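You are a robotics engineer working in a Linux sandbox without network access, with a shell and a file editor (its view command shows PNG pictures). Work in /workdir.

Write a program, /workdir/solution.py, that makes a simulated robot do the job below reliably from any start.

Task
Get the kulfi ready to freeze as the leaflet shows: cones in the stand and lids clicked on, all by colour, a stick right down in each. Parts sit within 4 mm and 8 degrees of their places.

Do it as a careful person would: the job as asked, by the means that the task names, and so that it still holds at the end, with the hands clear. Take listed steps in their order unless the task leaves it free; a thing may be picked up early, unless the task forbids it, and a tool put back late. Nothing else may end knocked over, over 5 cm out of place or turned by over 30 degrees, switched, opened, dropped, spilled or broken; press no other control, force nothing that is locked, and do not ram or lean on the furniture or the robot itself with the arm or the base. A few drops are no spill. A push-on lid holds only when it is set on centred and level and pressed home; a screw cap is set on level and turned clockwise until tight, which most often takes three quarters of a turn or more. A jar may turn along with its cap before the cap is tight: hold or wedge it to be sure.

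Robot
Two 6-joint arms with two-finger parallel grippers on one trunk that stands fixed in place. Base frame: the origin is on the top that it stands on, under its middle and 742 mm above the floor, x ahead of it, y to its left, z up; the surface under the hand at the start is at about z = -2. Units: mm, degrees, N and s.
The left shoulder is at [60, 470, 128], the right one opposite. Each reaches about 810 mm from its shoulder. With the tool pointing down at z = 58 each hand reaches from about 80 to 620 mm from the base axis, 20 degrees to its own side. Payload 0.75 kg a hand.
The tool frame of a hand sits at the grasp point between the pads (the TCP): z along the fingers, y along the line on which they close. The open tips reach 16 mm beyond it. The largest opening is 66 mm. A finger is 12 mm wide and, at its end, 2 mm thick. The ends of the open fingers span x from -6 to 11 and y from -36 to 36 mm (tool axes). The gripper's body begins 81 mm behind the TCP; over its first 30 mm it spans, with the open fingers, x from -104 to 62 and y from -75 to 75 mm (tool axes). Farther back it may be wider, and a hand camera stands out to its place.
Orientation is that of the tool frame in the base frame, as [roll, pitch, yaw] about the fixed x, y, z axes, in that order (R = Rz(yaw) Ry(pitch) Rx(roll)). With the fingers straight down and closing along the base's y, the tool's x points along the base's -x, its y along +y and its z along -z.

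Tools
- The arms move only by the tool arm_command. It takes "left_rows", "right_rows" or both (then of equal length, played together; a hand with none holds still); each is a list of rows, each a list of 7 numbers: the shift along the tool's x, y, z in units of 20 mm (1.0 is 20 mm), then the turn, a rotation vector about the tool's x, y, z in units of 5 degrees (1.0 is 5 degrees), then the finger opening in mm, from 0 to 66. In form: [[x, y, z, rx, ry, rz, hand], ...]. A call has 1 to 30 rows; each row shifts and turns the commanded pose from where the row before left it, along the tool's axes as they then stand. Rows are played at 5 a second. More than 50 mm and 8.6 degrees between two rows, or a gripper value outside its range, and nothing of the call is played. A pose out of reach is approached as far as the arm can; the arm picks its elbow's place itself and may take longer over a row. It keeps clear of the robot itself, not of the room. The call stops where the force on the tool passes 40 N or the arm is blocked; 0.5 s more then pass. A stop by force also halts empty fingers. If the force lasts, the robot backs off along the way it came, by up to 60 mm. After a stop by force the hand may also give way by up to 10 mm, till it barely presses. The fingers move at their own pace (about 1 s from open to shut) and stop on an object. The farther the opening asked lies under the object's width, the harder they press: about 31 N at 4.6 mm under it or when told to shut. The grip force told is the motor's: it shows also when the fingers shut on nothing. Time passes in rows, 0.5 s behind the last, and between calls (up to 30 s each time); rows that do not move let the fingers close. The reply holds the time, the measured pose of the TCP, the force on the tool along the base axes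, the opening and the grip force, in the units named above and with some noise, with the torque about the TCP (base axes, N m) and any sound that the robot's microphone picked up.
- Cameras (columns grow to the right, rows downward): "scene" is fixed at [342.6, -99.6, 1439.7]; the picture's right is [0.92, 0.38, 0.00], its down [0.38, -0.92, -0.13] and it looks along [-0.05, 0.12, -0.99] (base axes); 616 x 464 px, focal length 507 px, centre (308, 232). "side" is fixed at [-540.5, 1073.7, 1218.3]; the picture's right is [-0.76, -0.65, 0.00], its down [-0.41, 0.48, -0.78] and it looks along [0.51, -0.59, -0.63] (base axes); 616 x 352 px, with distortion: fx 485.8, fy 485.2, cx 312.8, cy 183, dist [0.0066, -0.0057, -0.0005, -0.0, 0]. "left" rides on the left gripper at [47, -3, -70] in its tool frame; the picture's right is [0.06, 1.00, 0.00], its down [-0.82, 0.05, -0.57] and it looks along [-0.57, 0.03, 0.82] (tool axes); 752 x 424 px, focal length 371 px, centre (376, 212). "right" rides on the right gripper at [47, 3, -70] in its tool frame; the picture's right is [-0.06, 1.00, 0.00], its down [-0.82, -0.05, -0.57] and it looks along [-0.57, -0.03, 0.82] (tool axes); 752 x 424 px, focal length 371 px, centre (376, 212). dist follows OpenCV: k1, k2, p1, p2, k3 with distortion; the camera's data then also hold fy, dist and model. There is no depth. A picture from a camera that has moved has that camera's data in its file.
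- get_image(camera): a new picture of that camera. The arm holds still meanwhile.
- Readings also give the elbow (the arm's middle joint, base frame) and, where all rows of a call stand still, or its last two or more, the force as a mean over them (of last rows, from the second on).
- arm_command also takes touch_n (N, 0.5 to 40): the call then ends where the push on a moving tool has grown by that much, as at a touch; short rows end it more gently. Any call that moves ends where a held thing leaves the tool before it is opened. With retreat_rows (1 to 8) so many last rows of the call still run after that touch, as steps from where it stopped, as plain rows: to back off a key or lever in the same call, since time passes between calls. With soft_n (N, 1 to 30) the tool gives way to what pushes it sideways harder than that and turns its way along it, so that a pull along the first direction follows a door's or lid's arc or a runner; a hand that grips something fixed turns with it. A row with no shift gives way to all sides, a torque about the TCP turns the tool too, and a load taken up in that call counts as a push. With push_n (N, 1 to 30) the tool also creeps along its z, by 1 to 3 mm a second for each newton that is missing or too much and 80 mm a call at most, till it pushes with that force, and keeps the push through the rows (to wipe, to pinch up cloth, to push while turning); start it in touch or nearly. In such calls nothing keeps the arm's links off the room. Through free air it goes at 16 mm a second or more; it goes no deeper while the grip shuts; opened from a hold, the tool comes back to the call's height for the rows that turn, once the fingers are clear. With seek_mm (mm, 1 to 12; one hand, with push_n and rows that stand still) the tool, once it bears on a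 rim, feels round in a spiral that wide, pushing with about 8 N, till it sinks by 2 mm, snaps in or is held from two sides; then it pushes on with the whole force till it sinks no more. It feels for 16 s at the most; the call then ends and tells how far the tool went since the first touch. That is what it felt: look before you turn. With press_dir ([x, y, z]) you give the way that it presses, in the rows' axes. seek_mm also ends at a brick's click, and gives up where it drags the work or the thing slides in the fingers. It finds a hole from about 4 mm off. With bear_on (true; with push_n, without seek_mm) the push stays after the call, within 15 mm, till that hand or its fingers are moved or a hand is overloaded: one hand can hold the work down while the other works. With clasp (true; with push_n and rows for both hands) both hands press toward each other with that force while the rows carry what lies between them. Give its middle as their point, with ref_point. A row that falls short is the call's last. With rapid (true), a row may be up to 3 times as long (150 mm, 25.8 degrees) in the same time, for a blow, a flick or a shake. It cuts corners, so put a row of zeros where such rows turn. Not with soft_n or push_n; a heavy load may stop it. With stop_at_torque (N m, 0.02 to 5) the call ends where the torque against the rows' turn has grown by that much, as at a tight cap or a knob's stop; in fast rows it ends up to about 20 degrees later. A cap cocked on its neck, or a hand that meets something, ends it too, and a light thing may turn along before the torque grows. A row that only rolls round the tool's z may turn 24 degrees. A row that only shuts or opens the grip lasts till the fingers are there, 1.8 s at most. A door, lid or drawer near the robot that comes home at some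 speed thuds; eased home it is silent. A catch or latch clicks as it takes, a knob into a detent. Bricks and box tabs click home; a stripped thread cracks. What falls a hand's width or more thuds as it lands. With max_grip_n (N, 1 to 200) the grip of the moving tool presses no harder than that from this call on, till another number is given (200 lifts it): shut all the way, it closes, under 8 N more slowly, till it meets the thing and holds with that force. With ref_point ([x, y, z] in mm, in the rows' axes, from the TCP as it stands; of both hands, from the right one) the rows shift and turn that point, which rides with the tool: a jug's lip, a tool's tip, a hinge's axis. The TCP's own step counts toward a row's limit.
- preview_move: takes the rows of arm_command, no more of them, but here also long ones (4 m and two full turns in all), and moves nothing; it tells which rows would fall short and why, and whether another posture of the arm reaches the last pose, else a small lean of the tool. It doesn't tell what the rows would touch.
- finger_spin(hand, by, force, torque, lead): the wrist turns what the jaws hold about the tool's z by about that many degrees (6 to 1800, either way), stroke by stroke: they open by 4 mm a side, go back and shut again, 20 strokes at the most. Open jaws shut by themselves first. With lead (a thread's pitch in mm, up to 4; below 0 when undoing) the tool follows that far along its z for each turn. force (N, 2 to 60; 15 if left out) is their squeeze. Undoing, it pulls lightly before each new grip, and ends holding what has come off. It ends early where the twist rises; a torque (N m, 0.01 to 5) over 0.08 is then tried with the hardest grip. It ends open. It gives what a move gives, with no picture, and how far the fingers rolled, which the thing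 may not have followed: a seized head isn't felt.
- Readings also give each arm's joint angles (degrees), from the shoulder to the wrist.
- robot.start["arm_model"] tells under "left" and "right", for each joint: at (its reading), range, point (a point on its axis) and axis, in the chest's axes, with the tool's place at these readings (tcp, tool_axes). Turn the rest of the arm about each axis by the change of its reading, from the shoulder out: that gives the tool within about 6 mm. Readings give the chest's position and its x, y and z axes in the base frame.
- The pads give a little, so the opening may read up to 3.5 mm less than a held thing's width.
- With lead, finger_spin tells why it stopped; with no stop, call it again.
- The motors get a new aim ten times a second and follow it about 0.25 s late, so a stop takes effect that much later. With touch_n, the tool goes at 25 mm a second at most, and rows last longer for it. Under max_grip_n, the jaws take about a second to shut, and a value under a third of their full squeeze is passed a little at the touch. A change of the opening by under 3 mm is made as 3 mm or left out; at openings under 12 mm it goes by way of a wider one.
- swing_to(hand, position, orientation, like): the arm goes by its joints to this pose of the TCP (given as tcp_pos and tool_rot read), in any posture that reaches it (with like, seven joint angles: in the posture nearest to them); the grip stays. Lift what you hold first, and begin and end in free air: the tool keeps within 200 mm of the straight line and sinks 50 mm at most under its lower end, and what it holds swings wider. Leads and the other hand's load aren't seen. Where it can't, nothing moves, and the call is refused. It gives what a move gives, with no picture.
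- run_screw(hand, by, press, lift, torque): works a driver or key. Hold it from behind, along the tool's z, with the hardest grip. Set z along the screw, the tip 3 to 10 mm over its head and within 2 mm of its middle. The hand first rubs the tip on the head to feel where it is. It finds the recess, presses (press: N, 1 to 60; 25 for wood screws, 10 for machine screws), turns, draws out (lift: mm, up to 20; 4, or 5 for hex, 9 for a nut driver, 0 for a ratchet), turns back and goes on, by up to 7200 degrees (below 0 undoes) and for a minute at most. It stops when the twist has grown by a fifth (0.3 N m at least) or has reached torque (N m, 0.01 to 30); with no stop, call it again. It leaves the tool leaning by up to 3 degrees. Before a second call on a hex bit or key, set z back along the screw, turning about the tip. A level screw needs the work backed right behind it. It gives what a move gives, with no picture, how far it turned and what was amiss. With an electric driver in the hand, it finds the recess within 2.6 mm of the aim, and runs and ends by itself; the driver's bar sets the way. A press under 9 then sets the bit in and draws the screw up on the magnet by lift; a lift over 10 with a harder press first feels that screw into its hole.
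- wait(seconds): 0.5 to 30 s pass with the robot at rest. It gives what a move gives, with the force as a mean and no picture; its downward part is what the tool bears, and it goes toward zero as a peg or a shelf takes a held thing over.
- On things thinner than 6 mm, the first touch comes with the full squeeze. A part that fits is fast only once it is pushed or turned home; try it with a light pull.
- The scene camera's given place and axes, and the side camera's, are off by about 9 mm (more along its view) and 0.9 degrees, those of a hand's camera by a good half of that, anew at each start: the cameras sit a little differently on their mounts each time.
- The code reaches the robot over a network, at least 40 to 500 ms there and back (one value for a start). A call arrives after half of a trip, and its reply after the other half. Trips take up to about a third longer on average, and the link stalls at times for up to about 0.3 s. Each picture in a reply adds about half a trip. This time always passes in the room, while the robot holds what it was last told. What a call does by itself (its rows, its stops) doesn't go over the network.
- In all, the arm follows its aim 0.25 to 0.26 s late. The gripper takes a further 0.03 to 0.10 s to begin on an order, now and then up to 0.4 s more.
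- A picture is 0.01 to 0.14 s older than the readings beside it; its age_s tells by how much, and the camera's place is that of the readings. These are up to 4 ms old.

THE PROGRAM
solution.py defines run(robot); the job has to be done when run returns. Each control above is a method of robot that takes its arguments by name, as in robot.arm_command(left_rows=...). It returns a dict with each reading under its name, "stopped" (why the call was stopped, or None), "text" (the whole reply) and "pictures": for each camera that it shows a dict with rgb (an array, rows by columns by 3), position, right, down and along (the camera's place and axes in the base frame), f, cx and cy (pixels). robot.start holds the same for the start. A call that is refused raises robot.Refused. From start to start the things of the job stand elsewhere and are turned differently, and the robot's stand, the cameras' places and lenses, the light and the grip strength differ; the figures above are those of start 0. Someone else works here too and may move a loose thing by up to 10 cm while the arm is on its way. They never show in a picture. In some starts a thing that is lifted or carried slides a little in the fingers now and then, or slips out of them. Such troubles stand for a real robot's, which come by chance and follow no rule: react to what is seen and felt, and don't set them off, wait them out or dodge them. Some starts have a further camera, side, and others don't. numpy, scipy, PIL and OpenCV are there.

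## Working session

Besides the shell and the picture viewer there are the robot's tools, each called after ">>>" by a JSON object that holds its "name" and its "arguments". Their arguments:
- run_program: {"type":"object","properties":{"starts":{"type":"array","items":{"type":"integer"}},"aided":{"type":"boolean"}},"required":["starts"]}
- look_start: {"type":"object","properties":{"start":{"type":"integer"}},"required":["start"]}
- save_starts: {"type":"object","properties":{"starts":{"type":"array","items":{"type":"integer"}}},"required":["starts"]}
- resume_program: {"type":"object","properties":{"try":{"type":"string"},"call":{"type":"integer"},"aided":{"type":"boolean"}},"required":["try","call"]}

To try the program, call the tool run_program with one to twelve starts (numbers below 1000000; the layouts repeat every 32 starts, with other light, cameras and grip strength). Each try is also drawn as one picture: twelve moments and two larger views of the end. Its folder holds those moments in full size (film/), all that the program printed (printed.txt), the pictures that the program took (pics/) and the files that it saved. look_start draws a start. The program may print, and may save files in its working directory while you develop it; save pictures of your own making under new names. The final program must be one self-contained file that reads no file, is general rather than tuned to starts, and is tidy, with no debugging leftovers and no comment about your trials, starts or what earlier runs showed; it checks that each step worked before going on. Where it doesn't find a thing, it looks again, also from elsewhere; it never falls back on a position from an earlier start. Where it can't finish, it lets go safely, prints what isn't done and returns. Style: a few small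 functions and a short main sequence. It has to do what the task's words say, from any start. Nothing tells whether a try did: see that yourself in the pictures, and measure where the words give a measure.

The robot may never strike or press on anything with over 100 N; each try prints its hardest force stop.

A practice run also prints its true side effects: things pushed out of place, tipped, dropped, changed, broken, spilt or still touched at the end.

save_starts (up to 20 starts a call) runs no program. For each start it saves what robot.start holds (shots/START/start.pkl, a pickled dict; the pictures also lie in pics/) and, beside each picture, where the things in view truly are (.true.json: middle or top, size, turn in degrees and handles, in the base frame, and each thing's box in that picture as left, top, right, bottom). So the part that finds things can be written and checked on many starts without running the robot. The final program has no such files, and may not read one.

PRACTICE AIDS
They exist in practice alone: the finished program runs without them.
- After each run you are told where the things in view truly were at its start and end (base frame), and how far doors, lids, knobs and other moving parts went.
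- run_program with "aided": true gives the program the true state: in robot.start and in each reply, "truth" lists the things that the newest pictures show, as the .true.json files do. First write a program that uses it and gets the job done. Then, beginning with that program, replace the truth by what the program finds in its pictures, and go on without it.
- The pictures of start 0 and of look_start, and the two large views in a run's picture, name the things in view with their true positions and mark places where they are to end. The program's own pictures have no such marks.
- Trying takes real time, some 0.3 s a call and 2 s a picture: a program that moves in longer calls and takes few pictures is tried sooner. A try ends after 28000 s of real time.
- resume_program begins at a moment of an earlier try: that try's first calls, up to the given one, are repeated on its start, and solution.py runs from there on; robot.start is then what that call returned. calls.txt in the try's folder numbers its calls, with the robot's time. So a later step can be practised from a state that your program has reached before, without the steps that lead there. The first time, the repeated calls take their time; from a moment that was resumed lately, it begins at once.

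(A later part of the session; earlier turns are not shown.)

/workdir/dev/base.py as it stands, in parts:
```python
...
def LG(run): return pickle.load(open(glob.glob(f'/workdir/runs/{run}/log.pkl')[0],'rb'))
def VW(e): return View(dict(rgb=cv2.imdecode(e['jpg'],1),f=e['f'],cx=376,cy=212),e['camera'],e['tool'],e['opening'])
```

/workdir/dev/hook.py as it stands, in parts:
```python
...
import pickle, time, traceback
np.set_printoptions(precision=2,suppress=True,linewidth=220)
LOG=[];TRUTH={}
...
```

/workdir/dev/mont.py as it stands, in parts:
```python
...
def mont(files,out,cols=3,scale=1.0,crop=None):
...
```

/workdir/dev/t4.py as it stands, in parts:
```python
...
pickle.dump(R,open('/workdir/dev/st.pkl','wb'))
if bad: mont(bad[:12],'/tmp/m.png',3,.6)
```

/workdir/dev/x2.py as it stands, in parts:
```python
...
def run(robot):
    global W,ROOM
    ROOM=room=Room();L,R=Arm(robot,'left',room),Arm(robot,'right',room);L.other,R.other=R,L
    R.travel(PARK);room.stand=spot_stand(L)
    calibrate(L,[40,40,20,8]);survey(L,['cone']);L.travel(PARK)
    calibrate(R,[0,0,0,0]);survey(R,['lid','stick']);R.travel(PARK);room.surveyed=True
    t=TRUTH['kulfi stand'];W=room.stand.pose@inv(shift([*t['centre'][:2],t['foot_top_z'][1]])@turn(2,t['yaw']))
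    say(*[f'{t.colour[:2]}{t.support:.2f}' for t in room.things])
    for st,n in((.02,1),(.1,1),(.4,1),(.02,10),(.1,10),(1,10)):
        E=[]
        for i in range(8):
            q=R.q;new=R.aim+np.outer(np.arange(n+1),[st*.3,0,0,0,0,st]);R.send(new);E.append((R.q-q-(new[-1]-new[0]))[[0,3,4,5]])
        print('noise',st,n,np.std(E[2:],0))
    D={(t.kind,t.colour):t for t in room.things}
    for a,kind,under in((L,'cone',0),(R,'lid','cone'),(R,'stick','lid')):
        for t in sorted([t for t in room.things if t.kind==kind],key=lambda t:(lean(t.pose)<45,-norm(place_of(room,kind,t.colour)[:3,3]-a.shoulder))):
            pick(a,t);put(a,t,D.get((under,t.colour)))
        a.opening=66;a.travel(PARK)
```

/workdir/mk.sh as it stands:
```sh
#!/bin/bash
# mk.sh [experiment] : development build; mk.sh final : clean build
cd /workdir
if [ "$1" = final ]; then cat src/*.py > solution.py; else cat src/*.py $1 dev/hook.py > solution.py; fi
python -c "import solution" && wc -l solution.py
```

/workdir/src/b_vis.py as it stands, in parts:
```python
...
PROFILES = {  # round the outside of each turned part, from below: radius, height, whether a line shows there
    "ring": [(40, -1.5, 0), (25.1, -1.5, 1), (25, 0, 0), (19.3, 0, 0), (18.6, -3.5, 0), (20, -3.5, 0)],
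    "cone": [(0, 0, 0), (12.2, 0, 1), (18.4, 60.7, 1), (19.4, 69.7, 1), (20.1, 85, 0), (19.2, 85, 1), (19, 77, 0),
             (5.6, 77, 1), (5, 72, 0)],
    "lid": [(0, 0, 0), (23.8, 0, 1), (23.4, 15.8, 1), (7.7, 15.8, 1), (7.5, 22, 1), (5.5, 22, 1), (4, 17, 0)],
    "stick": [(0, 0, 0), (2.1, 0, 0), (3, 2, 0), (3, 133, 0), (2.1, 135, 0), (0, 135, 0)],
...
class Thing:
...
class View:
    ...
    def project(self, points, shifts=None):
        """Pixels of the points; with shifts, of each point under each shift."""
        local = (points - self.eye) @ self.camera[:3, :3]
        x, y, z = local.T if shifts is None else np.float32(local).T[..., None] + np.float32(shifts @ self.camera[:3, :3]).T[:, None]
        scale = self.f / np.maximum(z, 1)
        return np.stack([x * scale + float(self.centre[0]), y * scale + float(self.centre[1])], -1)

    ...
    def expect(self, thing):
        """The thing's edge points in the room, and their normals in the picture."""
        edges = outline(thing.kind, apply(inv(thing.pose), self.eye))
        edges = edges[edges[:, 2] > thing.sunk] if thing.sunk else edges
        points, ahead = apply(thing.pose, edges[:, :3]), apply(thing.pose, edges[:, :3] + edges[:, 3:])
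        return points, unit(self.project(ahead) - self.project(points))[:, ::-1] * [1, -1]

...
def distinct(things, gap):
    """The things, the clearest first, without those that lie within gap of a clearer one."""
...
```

```bash
cd /workdir; sed -i 's/linewidth=220)/linewidth=220,legacy="1.25")/' dev/hook.py; cat > dev/show.py <<'E'
"""show.py run n1 n2 ... : pictures with the best fits made in them"""
from base import *
L,F=LG(sys.argv[1]);P=[e for e in L if 'jpg' in e];out=[];scale=.7;cols=3;plain=False;sel=[]
for a in sys.argv[2:]:
    if a[0]=='s': scale=float(a[1:]);cols=int(2.2/scale)
    elif a=='plain': plain=True
    elif '-' in a: lo,hi=map(int,a.split('-'));sel+=[e for e in P if lo<=e['n']<=hi]
    else: sel.append(min(P,key=lambda e:abs(e['n']-int(a))))
for e in sel:
    v=VW(e);im=cv2.resize(v.rgb[...,::-1],None,fx=scale,fy=scale,interpolation=cv2.INTER_AREA if scale<1 else cv2.INTER_CUBIC)
    for kind in [] if plain else list(PROFILES)+['stand']:
      for t in distinct([Thing(k,c,p,s) for ns,k,c,p,s,_ in F if e['n'] in ns and k==kind],25)[:7]:
        px=v.project(v.expect(t)[0])*scale
        for p in px:
            if np.abs(p).max()<1e4: cv2.circle(im,tuple(np.int32(np.round(p))),int(scale>1),(255,0,255) if kind!='cone' else (0,0,255),-1)
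        cv2.putText(im,f'{t.support:.2f}',tuple(np.int32(np.clip(px.max(0),15,im.shape[1::-1])-[30,3])),0,.45,(0,255,255),1)
    cv2.putText(im,f"{e['n']} {e['h'][0]} {' '.join(e['where'][-2:])}",(4,im.shape[0]-6),0,.5,(0,255,0),1);out.append(im)
mont(out,'/tmp/m.png',min(cols,len(out)))
E
./mk.sh dev/x2.py; python dev/mock.py 1 | cut -c1-170 | grep -v '  F ' | sed -n '8,45p'
```

```text
767 solution.py
[154 277s] cone orange tilt -10 cost 36 [-34.  12.  92.   2.  66.  -8.] (0.82, array([0. , 1. , 1.9]))
   w 38.2 38.2 0 d[-0.3 -0.4  0.4] tilt 0/0 rel[-286.7  121.4   49. ]
   over 30 [-72.  44.  36.   1.  90.  -5.] 38.2 d[0.4 0.1 0.5] tilt 0/0 rel[ 29.5 -57.   77. ] (0.83, array([-0. , -0. ,  0.1, -0. , -0. ,  0. ]))
   down [-0.  -0.  -0.1] [0, 0, 0] d[ 0.1 -0.4  0.6] tilt 0/0 rel[ 0.4  0.1 -8. ]
[169 300s]   done d[ 0.1 -0.4  0.5] tilt 0/0 rel[ 0.4  0.1 -8. ] (0.8, array([-0.1, -0. , -0.2]))
[171 304s] cone brown tilt 0 cost 26 [-62.  -9. 117.   0.  72.  10.] (0.84, array([0.7, 0.4, 1.8]))
   w 38.2 38.2 0 d[-0.  -0.1  0.2] tilt 0/0 rel[-216.   -56.2   49. ]
   over 26 [-69.  19.  78.  -0.  83.  95.] 38.2 d[ 0.4 -0.1 -0.3] tilt 0/0 rel[-61.  -22.3  76. ] (0.85, array([ 0. ,  0. ,  0.1, -0. , -0. , -0. ]))
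   down [-0.3 -0.1 -0.2] [0, 0, 0] d[ 0.3 -0.6 -0.3] tilt 0/0 rel[ 0.6  0.1 -9. ]
[186 328s]   done d[0.  0.4 0.5] tilt 0/0 rel[-0.4 -0.  -8. ] (0.78, array([ 0.1,  0.1, -0.1]))
[188 333s] cone green tilt 10 cost 43 [-59. -27. 136.   1.  81.   3.] (0.89, array([ 1.2, -0.1,  1.7]))
   w 38.2 38.2 0 d[-0.7  0.3  0.3] tilt 0/1 rel[-305.  -186.1   39. ]
   over 30 [-58.  17.  80.   6.  73. 144.] 38.2 d[ 0.3 -0.1  0.3] tilt 1/0 rel[-60.8  20.5  77. ] (0.75, array([ 0.7, -1. ,  0.2, -0.8, -0.6,  0.1]))
   down [-0.  -0.1 -0. ] [0, 0, 0] d[ 0.7 -0.6  0.5] tilt 2/0 rel[ 0.7  0.7 -8. ]
[203 358s]   done d[-0.3  0.3  0.5] tilt 0/0 rel[-0.2 -0.3 -8. ] (0.87, array([-0.1,  0.2, -0.5]))
[205 362s] cone blue tilt 0 cost 25 [-14.  -0. 107.   0.  73. 117.] (0.82, array([-0.2, -0.3, -0.3]))
   w 38.2 38.2 0 d[-0.1 -0.1  0.5] tilt 0/0 rel[-292.9   61.    49. ]
   over 25 [ -60.    8.   93.   -0.   79. -124.] 38.2 d[-0.5 -0.1  0.6] tilt 0/0 rel[-24.8 -60.6  77. ] (0.84, array([0. , 0. , 0.1, 0. , 0. , 0. ]))
   down [-0.1 -0.1 -0.2] [0, 0, 0] d[0.4 0.1 0.7] tilt 0/0 rel[ 0.   0.3 -8. ]
[221 389s]   done d[ 0.3 -0.1  0.5] tilt 0/0 rel[ 0.   0.3 -8. ] (0.79, array([ 0.1, -0. , -0.2]))
[224 398s] cone pink tilt 0 cost 26 [-31.  -8. 116.   0.  72.  80.] (0.8, array([-0.1,  0.6,  1.6]))
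   w 38.2 38.2 0 d[-0.2 -0.1  0.2] tilt 0/0 rel[-256.6   55.9   49. ]
   over 25 [-74.  18.  79.  -0.  83.  -2.] 38.2 d[0.2 0.2 0.5] tilt 0/0 rel[ 24.1 -59.8  77. ] (0.85, array([-0.1,  0.1,  0.1,  0. ,  0. ,  0. ]))
   down [ 0.1  0.1 -0.1] [0, 0, 0] d[-0.5 -0.1  0.6] tilt 0/0 rel[-0.1 -0.4 -8. ]
[239 420s]   done d[-0.4  0.1  0.5] tilt 0/0 rel[-0.1 -0.4 -8. ] (0.81, array([-0. ,  0. , -0.1]))
[243 435s] lid blue tilt -25 cost 23 [ 68.  -8. 128.  -0.  60. -78.] (0.72, array([ 0.6, -0.5, -1. ]))
   w 45.6 45.6 0 d[-0.5  0.2  0. ] tilt 24/24 rel[ 322.7 -126.5   16. ]
   over 7 [59. 42. 48.  4. 67. -9.] 45.6 d[ 0.5  0.2 -0.4] tilt 0/0 rel[20.8 61.9 74. ] (0.65, array([ 0.1, -0.1, -0.2,  0. , -0. , -0. ]))
   below (0.77, array([-0.1,  0.2, -0.1]))
   down [ 0.4 -0.2 -0.1] [0, 0, 0] d[-0.1 -0.1  0.1] tilt 0/0 rel[ 0.   0.3 33. ]
MOCK drop lid blue 5.5 3
[263 465s]   done d[ -1.7  -5.3 -76. ] tilt 0/0 rel[  5.2  -1.4 -43. ] None
[265 469s] lid pink tilt 10 cost 21 [ 47.   3. 115.  -4.  71. -18.] (0.76, array([-0.2, -0. , -0.2]))
   w 45.6 45.6 0 d[-0. -0.  0.] tilt 0/0 rel[327.1  51.6  17. ]
   over 9 [  68.   28.   68.   -7.   75. -137.] 45.6 d[ 0.2  0.1 -0. ] tilt 0/0 rel[55.8 32.6 75. ] (0.71, array([ 0.1, -0.1, -0.1, -0.2,  0. ,  0. ]))
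   below (0.8, array([ 0.1,  0. , -0.1]))
   down [-0.5  0.4 -0.1] [0, 0, 0] d[ 0.  -0.4  0.1] tilt 0/0 rel[-0.1 -0.4 33. ]
MOCK drop lid pink 5.3 3
```

```bash
cd /workdir; python - <<'E'
s=open('dev/hook.py').read()
s=s.replace("LOG=[];","import builtins\nOUT=[]\ndef print(*a): OUT.append(' '.join(map(str,a)))\nLOG=[];")
s+="        open('out.txt','w').write('\\n'.join(OUT)+'\\n');builtins.print('\\n'.join(OUT)[-160:])\n"
open('dev/hook.py','w').write(s)
E
./mk.sh dev/x2.py; python dev/mock.py 1
```

```text
771 solution.py
 -2.4] tilt 1/0 rel[-0.4 -2.  20. ]
[440 782s]   done d[ 0.2 -0.5 -0.5] tilt 0/0 rel[ 0.4  0.1 22. ] (0.75, array([ 1.5, -0.2,  1.2]))
[442 791s] cpu 40 real 39
```

>>> {"name": "run_program", "arguments": {"starts": [0,1,3], "aided": true}}

```text
start 0: the program ran to its end; ended at 281 s after 150 calls; force stops 0; side effects: none; picture: runs/011_start0/film.png
truly, at the start (base frame, mm): kulfi stand middle [319.0, -7.0, 25.0], turned -84.0 degrees; blue kulfi cone middle [463.0, 427.0, 50.0], turned 85.0 degrees; kulfi stick middle [224.0, -359.0, 75.0], turned -98.0 degrees; green kulfi cone middle [269.0, 401.0, 50.0], turned -96.0 degrees; kulfi stick middle [273.0, -366.0, 75.0], turned -98.0 degrees; orange kulfi cone middle [458.0, 214.0, 50.0], turned -154.0 degrees; kulfi stick middle [323.0, -373.0, 75.0], turned -98.0 degrees; pink kulfi cone middle [317.0, 357.0, 50.0], turned -177.0 degrees; kulfi stick middle [372.0, -380.0, 75.0], turned -98.0 degrees; brown kulfi cone middle [213.0, 168.0, 15.0], turned 6.0 degrees; blue kulfi lid middle [225.0, -242.0, 19.0], turned 168.0 degrees; green kulfi lid middle [378.0, -305.0, 19.0], turned -98.0 degrees; orange kulfi lid middle [491.0, -279.0, 16.0], turned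 83.0 degrees; pink kulfi lid middle [289.0, -292.0, 19.0], turned -98.0 degrees; brown kulfi lid middle [344.0, -224.0, 19.0], turned -98.0 degrees; lid board middle [333.0, -299.0, 19.0], turned -98.0 degrees
truly, at the end (base frame, mm): kulfi stand middle [319.0, -7.0, 25.0], turned -84.0 degrees; blue kulfi cone middle [463.0, 427.0, 50.0], turned 85.0 degrees; kulfi stick middle [224.0, -359.0, 75.0], turned -98.0 degrees; green kulfi cone middle [269.0, 401.0, 50.0], turned -96.0 degrees; kulfi stick middle [273.0, -366.0, 75.0], turned -98.0 degrees; orange kulfi cone middle [458.0, 214.0, 50.0], turned -154.0 degrees; kulfi stick middle [323.0, -373.0, 75.0], turned -98.0 degrees; pink kulfi cone middle [317.0, 357.0, 50.0], turned -177.0 degrees; kulfi stick middle [372.0, -380.0, 75.0], turned -98.0 degrees; brown kulfi cone middle [213.0, 168.0, 15.0], turned 6.0 degrees; kulfi stick middle [422.0, -387.0, 75.0], turned -98.0 degrees; blue kulfi lid middle [225.0, -242.0, 19.0], turned 168.0 degrees; green kulfi lid middle [378.0, -305.0, 19.0], turned -98.0 degrees; orange kulfi lid middle [491.0, -279.0, 16.0], turned 83.0 degrees; pink kulfi lid middle [289.0, -292.0, 19.0], turned -98.0 degrees; brown kulfi lid middle [344.0, -224.0, 19.0], turned -98.0 degrees
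ped: stopped in row 7 (right hand): the arm was blocked (upper arm on something outside); the commanded pose is now the measured one

[150 281s] cpu 29 real 274

start 1: the program ran to its end; ended at 289 s after 151 calls; force stops 0; side effects: none; picture: runs/011_start1/film.png
truly, at the start (base frame, mm): kulfi stand middle [276.0, 23.0, 21.0], turned -94.0 degrees; blue kulfi cone middle [395.0, 386.0, 47.0], turned -86.0 degrees; kulfi stick middle [233.0, -350.0, 72.0], turned -80.0 degrees; green kulfi cone middle [144.0, 338.0, 37.0], turned 0.0 degrees; kulfi stick middle [283.0, -341.0, 72.0], turned -80.0 degrees; orange kulfi cone middle [444.0, 221.0, 47.0], turned 82.0 degrees; kulfi stick middle [332.0, -333.0, 72.0], turned -80.0 degrees; pink kulfi cone middle [320.0, 316.0, 47.0], turned -86.0 degrees; kulfi stick middle [381.0, -325.0, 72.0], turned -80.0 degrees; brown kulfi cone middle [200.0, 206.0, 47.0], turned -7.0 degrees; kulfi stick middle [431.0, -316.0, 72.0], turned -80.0 degrees; blue kulfi lid middle [165.0, -215.0, 14.0], turned 61.0 degrees; green kulfi lid middle [364.0, -252.0, 15.0], turned -80.0 degrees; orange kulfi lid middle [418.0, -146.0, 15.0], turned -169.0 degrees; pink kulfi lid middle [275.0, -266.0, 15.0], turned -80.0 degrees; brown kulfi lid middle [307.0, -185.0, 15.0], turned -80.0 degrees
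truly, at the end (base frame, mm): kulfi stand middle [276.0, 23.0, 21.0], turned -94.0 degrees; blue kulfi cone middle [395.0, 386.0, 47.0], turned -86.0 degrees; kulfi stick middle [233.0, -350.0, 72.0], turned -80.0 degrees; green kulfi cone middle [144.0, 338.0, 37.0], turned 0.0 degrees; kulfi stick middle [283.0, -341.0, 72.0], turned -80.0 degrees; orange kulfi cone middle [444.0, 221.0, 47.0], turned 82.0 degrees; kulfi stick middle [332.0, -333.0, 72.0], turned -80.0 degrees; pink kulfi cone middle [320.0, 316.0, 47.0], turned -86.0 degrees; kulfi stick middle [381.0, -325.0, 72.0], turned -80.0 degrees; brown kulfi cone middle [200.0, 206.0, 47.0], turned -7.0 degrees; kulfi stick middle [431.0, -316.0, 72.0], turned -80.0 degrees; blue kulfi lid middle [165.0, -215.0, 14.0], turned 61.0 degrees; green kulfi lid middle [364.0, -252.0, 15.0], turned -80.0 degrees; orange kulfi lid middle [418.0, -146.0, 15.0], turned -169.0 degrees; pink kulfi lid middle [275.0, -266.0, 15.0], turned -80.0 degrees; brown kulfi lid middle [307.0, -185.0, 15.0], turned -80.0 degrees
ped: stopped in row 8 (right hand): the arm was blocked (upper arm on something outside); the commanded pose is now the measured one

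[151 289s] cpu 28 real 277

start 3: the program ran to its end; ended at 495 s after 270 calls; force stops 1, the hardest at 40 N; side effects: ku cone0 is still touched; ku lid0 is still touched; picture: runs/011_start3/film.png
truly, at the start (base frame, mm): kulfi stand middle [345.0, -22.0, 17.0], turned -107.0 degrees; blue kulfi cone middle [485.0, 367.0, 7.0], turned -52.0 degrees; kulfi stick middle [270.0, -412.0, 68.0], turned -84.0 degrees; green kulfi cone middle [192.0, 379.0, 43.0], turned -110.0 degrees; kulfi stick middle [320.0, -407.0, 68.0], turned -84.0 degrees; orange kulfi cone middle [398.0, 162.0, 43.0], turned -107.0 degrees; kulfi stick middle [369.0, -402.0, 68.0], turned -84.0 degrees; pink kulfi cone middle [311.0, 275.0, 43.0], turned -84.0 degrees; kulfi stick middle [419.0, -397.0, 68.0], turned -84.0 degrees; brown kulfi cone middle [250.0, 168.0, 43.0], turned -46.0 degrees; kulfi stick middle [469.0, -392.0, 68.0], turned -84.0 degrees; blue kulfi lid middle [244.0, -256.0, 11.0], turned -25.0 degrees; green kulfi lid middle [407.0, -323.0, 11.0], turned -84.0 degrees; orange kulfi lid middle [460.0, -220.0, 11.0], turned -115.0 degrees; pink kulfi lid middle [317.0, -332.0, 11.0], turned -84.0 degrees; brown kulfi lid middle [354.0, -223.0, 11.0], turned 129.0 degrees
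truly, at the end (base frame, mm): kulfi stand middle [345.0, -22.0, 17.0], turned -107.0 degrees; blue kulfi cone middle [398.0, 43.0, 40.0], turned -44.0 degrees; kulfi stick middle [270.0, -412.0, 68.0], turned -84.0 degrees; green kulfi cone middle [373.0, -30.0, 40.0], turned 20.0 degrees; kulfi stick middle [320.0, -407.0, 68.0], turned -84.0 degrees; orange kulfi cone middle [351.0, -103.0, 40.0], turned -136.0 degrees; kulfi stick middle [369.0, -402.0, 68.0], turned -84.0 degrees; pink kulfi cone middle [324.0, 26.0, 40.0], turned -18.0 degrees; kulfi stick middle [419.0, -397.0, 68.0], turned -84.0 degrees; brown kulfi cone middle [300.0, -49.0, 40.0], turned -51.0 degrees; kulfi stick middle [469.0, -392.0, 68.0], turned -84.0 degrees; blue kulfi lid middle [399.0, 46.0, 95.0], turned 146.0 degrees; green kulfi lid middle [407.0, -323.0, 11.0], turned -84.0 degrees; orange kulfi lid middle [460.0, -220.0, 11.0], turned -115.0 degrees; pink kulfi lid middle [317.0, -332.0, 11.0], turned -84.0 degrees; brown kulfi lid middle [354.0, -223.0, 11.0], turned 129.0 degrees
): the force on the tool passed its limit at 40 N (the readings are from after the stop); the commanded pose is now the measured one

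[270 494s] cpu 34 real 521
```

```bash
cd /workdir; grep -v '^  File\|^    \|^Traceback' runs/011_start3/out.txt | cut -c1-220; head -8 runs/011_start0/out.txt; head -1 runs/011_start1/out.txt; python dev/show.py 011_start3 153-185 255-270 s.55
```

```text
[105 212s] or0.62 br0.76 bl0.54 pi0.76 gr0.68 br0.85 pi0.83 gr0.81 bl0.71 or0.74 br0.76 pi0.76 bl0.72 gr0.84 or0.85
noise 0.02 1 [0. 0. 0. 0.]
noise 0.1 1 [0.4  0.13 0.02 0.49]
noise 0.4 1 [0.08 0.11 0.09 0.24]
noise 0.02 10 [0.2  0.11 0.   0.38]
noise 0.1 10 [0.46 0.35 0.04 0.39]
noise 1 10 [0.7  0.28 0.05 0.82]
[155 302s] cone blue tilt 84 cost 5 [-12.  25.  86.   3.  71. -52.] (0.51, array([-1. ,  1.5,  1. ]))
   w 38.0 38.0 24.4 d[-3.1  2.7  0.8] tilt 84/85 rel[-336.5  -15.7   47. ]
   pivot 12 38.0 12.5 84 [482.0, 369.0, 91.0]
   pivot 8 38.2 7.4 84 [482.0, 369.0, 91.0]
   pivot 5 38.4 5.4 74 [482.0, 369.0, 86.0]
   pivot 3 38.4 2.4 7 [497.0, 383.0, 67.0]
   over 23 [ -57.   25.   69.    1.   83. -137.] 37.5 d[-0.6  3.3 10.6] tilt 5/1 rel[  9.3 -65.8  81. ] (0.35, array([ 0.7,  1.3,  0.9,  0.2, -0.9, -0. ]))
   down [-0.3 -0.9 -0.9] [3.4, -2.4, 2.7] d[-0.2  3.5  9.4] tilt 4/0 rel[-2.1 -1.3  0. ]
[183 338s]   done d[-0.6  2.4  5.5] tilt 4/0 rel[-2.1 -1.3 -3. ] (0.55, array([0.1, 0.5, 1.4]))
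[185 344s] cone orange tilt -25 cost 52 [-44.   1. 110.   4.  44.  -2.] (0.78, array([-1.9,  0.1,  0.5]))
   w 38.4 38.4 25.0 d[-0.1 -0.2 -0.8] tilt 0/2 rel[-269.6  -36.8   46. ]
   over 33 [-70.  48.  34.   5.  74.  -4.] 38.4 d[-1.1 -1.4 -0.5] tilt 1/1 rel[ 43.9 -46.5  67. ] (0.67, array([ 0.5, -0.4, -0.5, -0.4, -1.4, -1.8]))
   down [ 1.1 -2.3  4.5] [2.8, -6.2, 12.9] d[-2.6  3.3  0.9] tilt 7/1 rel[-0.2 -1.4 -3. ]
[200 368s]   done d[-2.3  2.6  4.5] tilt 2/0 rel[-1.8 -3.  -4. ] (0.77, array([-1.5,  1.5,  4.4]))
[202 373s] cone green tilt 15 cost 43 [-33. -22. 129.   1.  87.   2.] (0.84, array([-1.1, -0.9, -1.4]))
   w 39.1 39.1 25.1 d[-2.   0.9  1.2] tilt 1/1 rel[-338.8 -299.1   47. ]
   over 31 [ -63.   36.   52.   -2.   80. -157.] 39.1 d[-1.6  2.3  1.6] tilt 2/1 rel[ 24.6 -61.5  66. ] (0.82, array([ 0.1,  0.2, -0.3,  0.6, -0.6, -0. ]))
   down [ 0.3 -2.3  2.9] [4.1, -8.0, 10.8] d[-2.2  3.1  1.6] tilt 2/1 rel[ 0.1 -2.  -4. ]
[217 398s]   done d[-3.   1.5  4.5] tilt 0/0 rel[-0.5 -3.3 -4. ] (0.7, array([0.1, 0.3, 2. ]))
[220 406s] cone brown tilt -10 cost 34 [-56.  -6. 114.  -1.  61.  19.] (0.78, array([-0.5,  0.6,  2.6]))
   w 38.9 38.9 24.8 d[-3.1  0.9 -0. ] tilt 1/2 rel[-194.3 -115.5   47. ]
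   over 42 [-72.  37.  51.   1.  84.   8.] 38.9 d[-3.   1.   0.4] tilt 1/1 rel[ 31.1 -59.2  70. ] (0.55, array([-0.4, -0.7, -1.5, -0.7, -1.1, -6.3]))
   down [ 0.4 -0.7  2.7] [1.5, -4.1, 9.8] d[-2.   0.2  1.8] tilt 1/0 rel[ 0.9 -1.5 -4. ]
[235 430s]   done d[-2.7  0.6  4.5] tilt 0/0 rel[ 0.2 -2.7 -4. ] (0.73, array([-0.6,  0.6,  3.9]))
[237 434s] cone pink tilt 0 cost 28 [-39.  -5. 111.   3.  74.  53.] (0.69, array([-0.2, -1.4, -1.9]))
   w 38.6 38.6 24.9 d[-2.8 -0.2  0.5] tilt 0/2 rel[-236.4  -90.4   47. ]
   over 28 [-54.  27.  67.   2.  88. -28.] 38.6 d[-1.2  1.   1.3] tilt 1/1 rel[-65.7   4.6  72. ] (0.55, array([-1.8,  0.8,  0.7,  0. ,  0.6,  0.1]))
   down [-1.2 -0.9  4. ] [2.7, -7.2, 15.0] d[-0.1  1.3  0.5] tilt 1/0 rel[-0.1 -1.4 -4. ]
[252 457s]   done d[-1.3  1.5  4.5] tilt 0/0 rel[-1.  -1.7 -4. ] (0.68, array([-0.1,  0.7,  4.1]))
[255 468s] lid blue tilt 20 cost 24 [ 46.  13. 108.   3.  83.   9.] (0.88, array([-0.5, -0.1,  2.3]))
   w 43.7 43.7 24.2 d[-2.7  3.  -2. ] tilt 0/1 rel[330.8 -60.6  17. ]
   over 16 [  52.   35.   62.   -6.   65. -153.] 43.7 d[-3.8 -0.5 -0.7] tilt 1/1 rel[46.5 41.8 65. ] (0.56, array([-2.2, -0.1, -1.1, -2.4,  5.1, -0. ]))
   below (0.38, array([ 0.6,  2. , -0. ]))
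   down [ 3.8  2.  17.2] [4.1, 5.5, 18.3] d[-4.2  0.8  1.7] tilt 5/2 rel[-5.2 -1.2 52. ]
   F 8 [ 3.9  0.7 16.5] [4.5, 4.4, 21.7] []
.py", line 767, in run
<run_path>.Trouble: the right arm was stopped: stopped in row 4 (right hand): the force on the tool passed its limit at 40 N (the readings are from after the stop); the commanded pose is now the measured one

[270 494s] cpu 34 real 521
[105 203s] or0.63 gr0.74 bl0.68 pi0.72 br0.59 pi0.84 br0.76 gr0.79 bl0.79 or0.71 or0.84 pi0.86 gr0.86 br0.86 bl0.77
noise 0.02 1 [0.38 0.03 0.01 0.3 ]
noise 0.1 1 [0.22 0.06 0.02 0.28]
noise 0.4 1 [0.48 0.22 0.07 0.43]
noise 0.02 10 [0.33 0.3  0.04 0.4 ]
noise 0.1 10 [0.41 0.11 0.08 0.46]
Traceback (most recent call last):
  File "solution.py", line 767, in run
[106 209s] br0.66 pi0.75 gr0.63 or0.64 bl0.73 pi0.79 or0.72 gr0.79 br0.79 bl0.73 pi0.81 gr0.84 or0.86 br0.85 bl0.83
```

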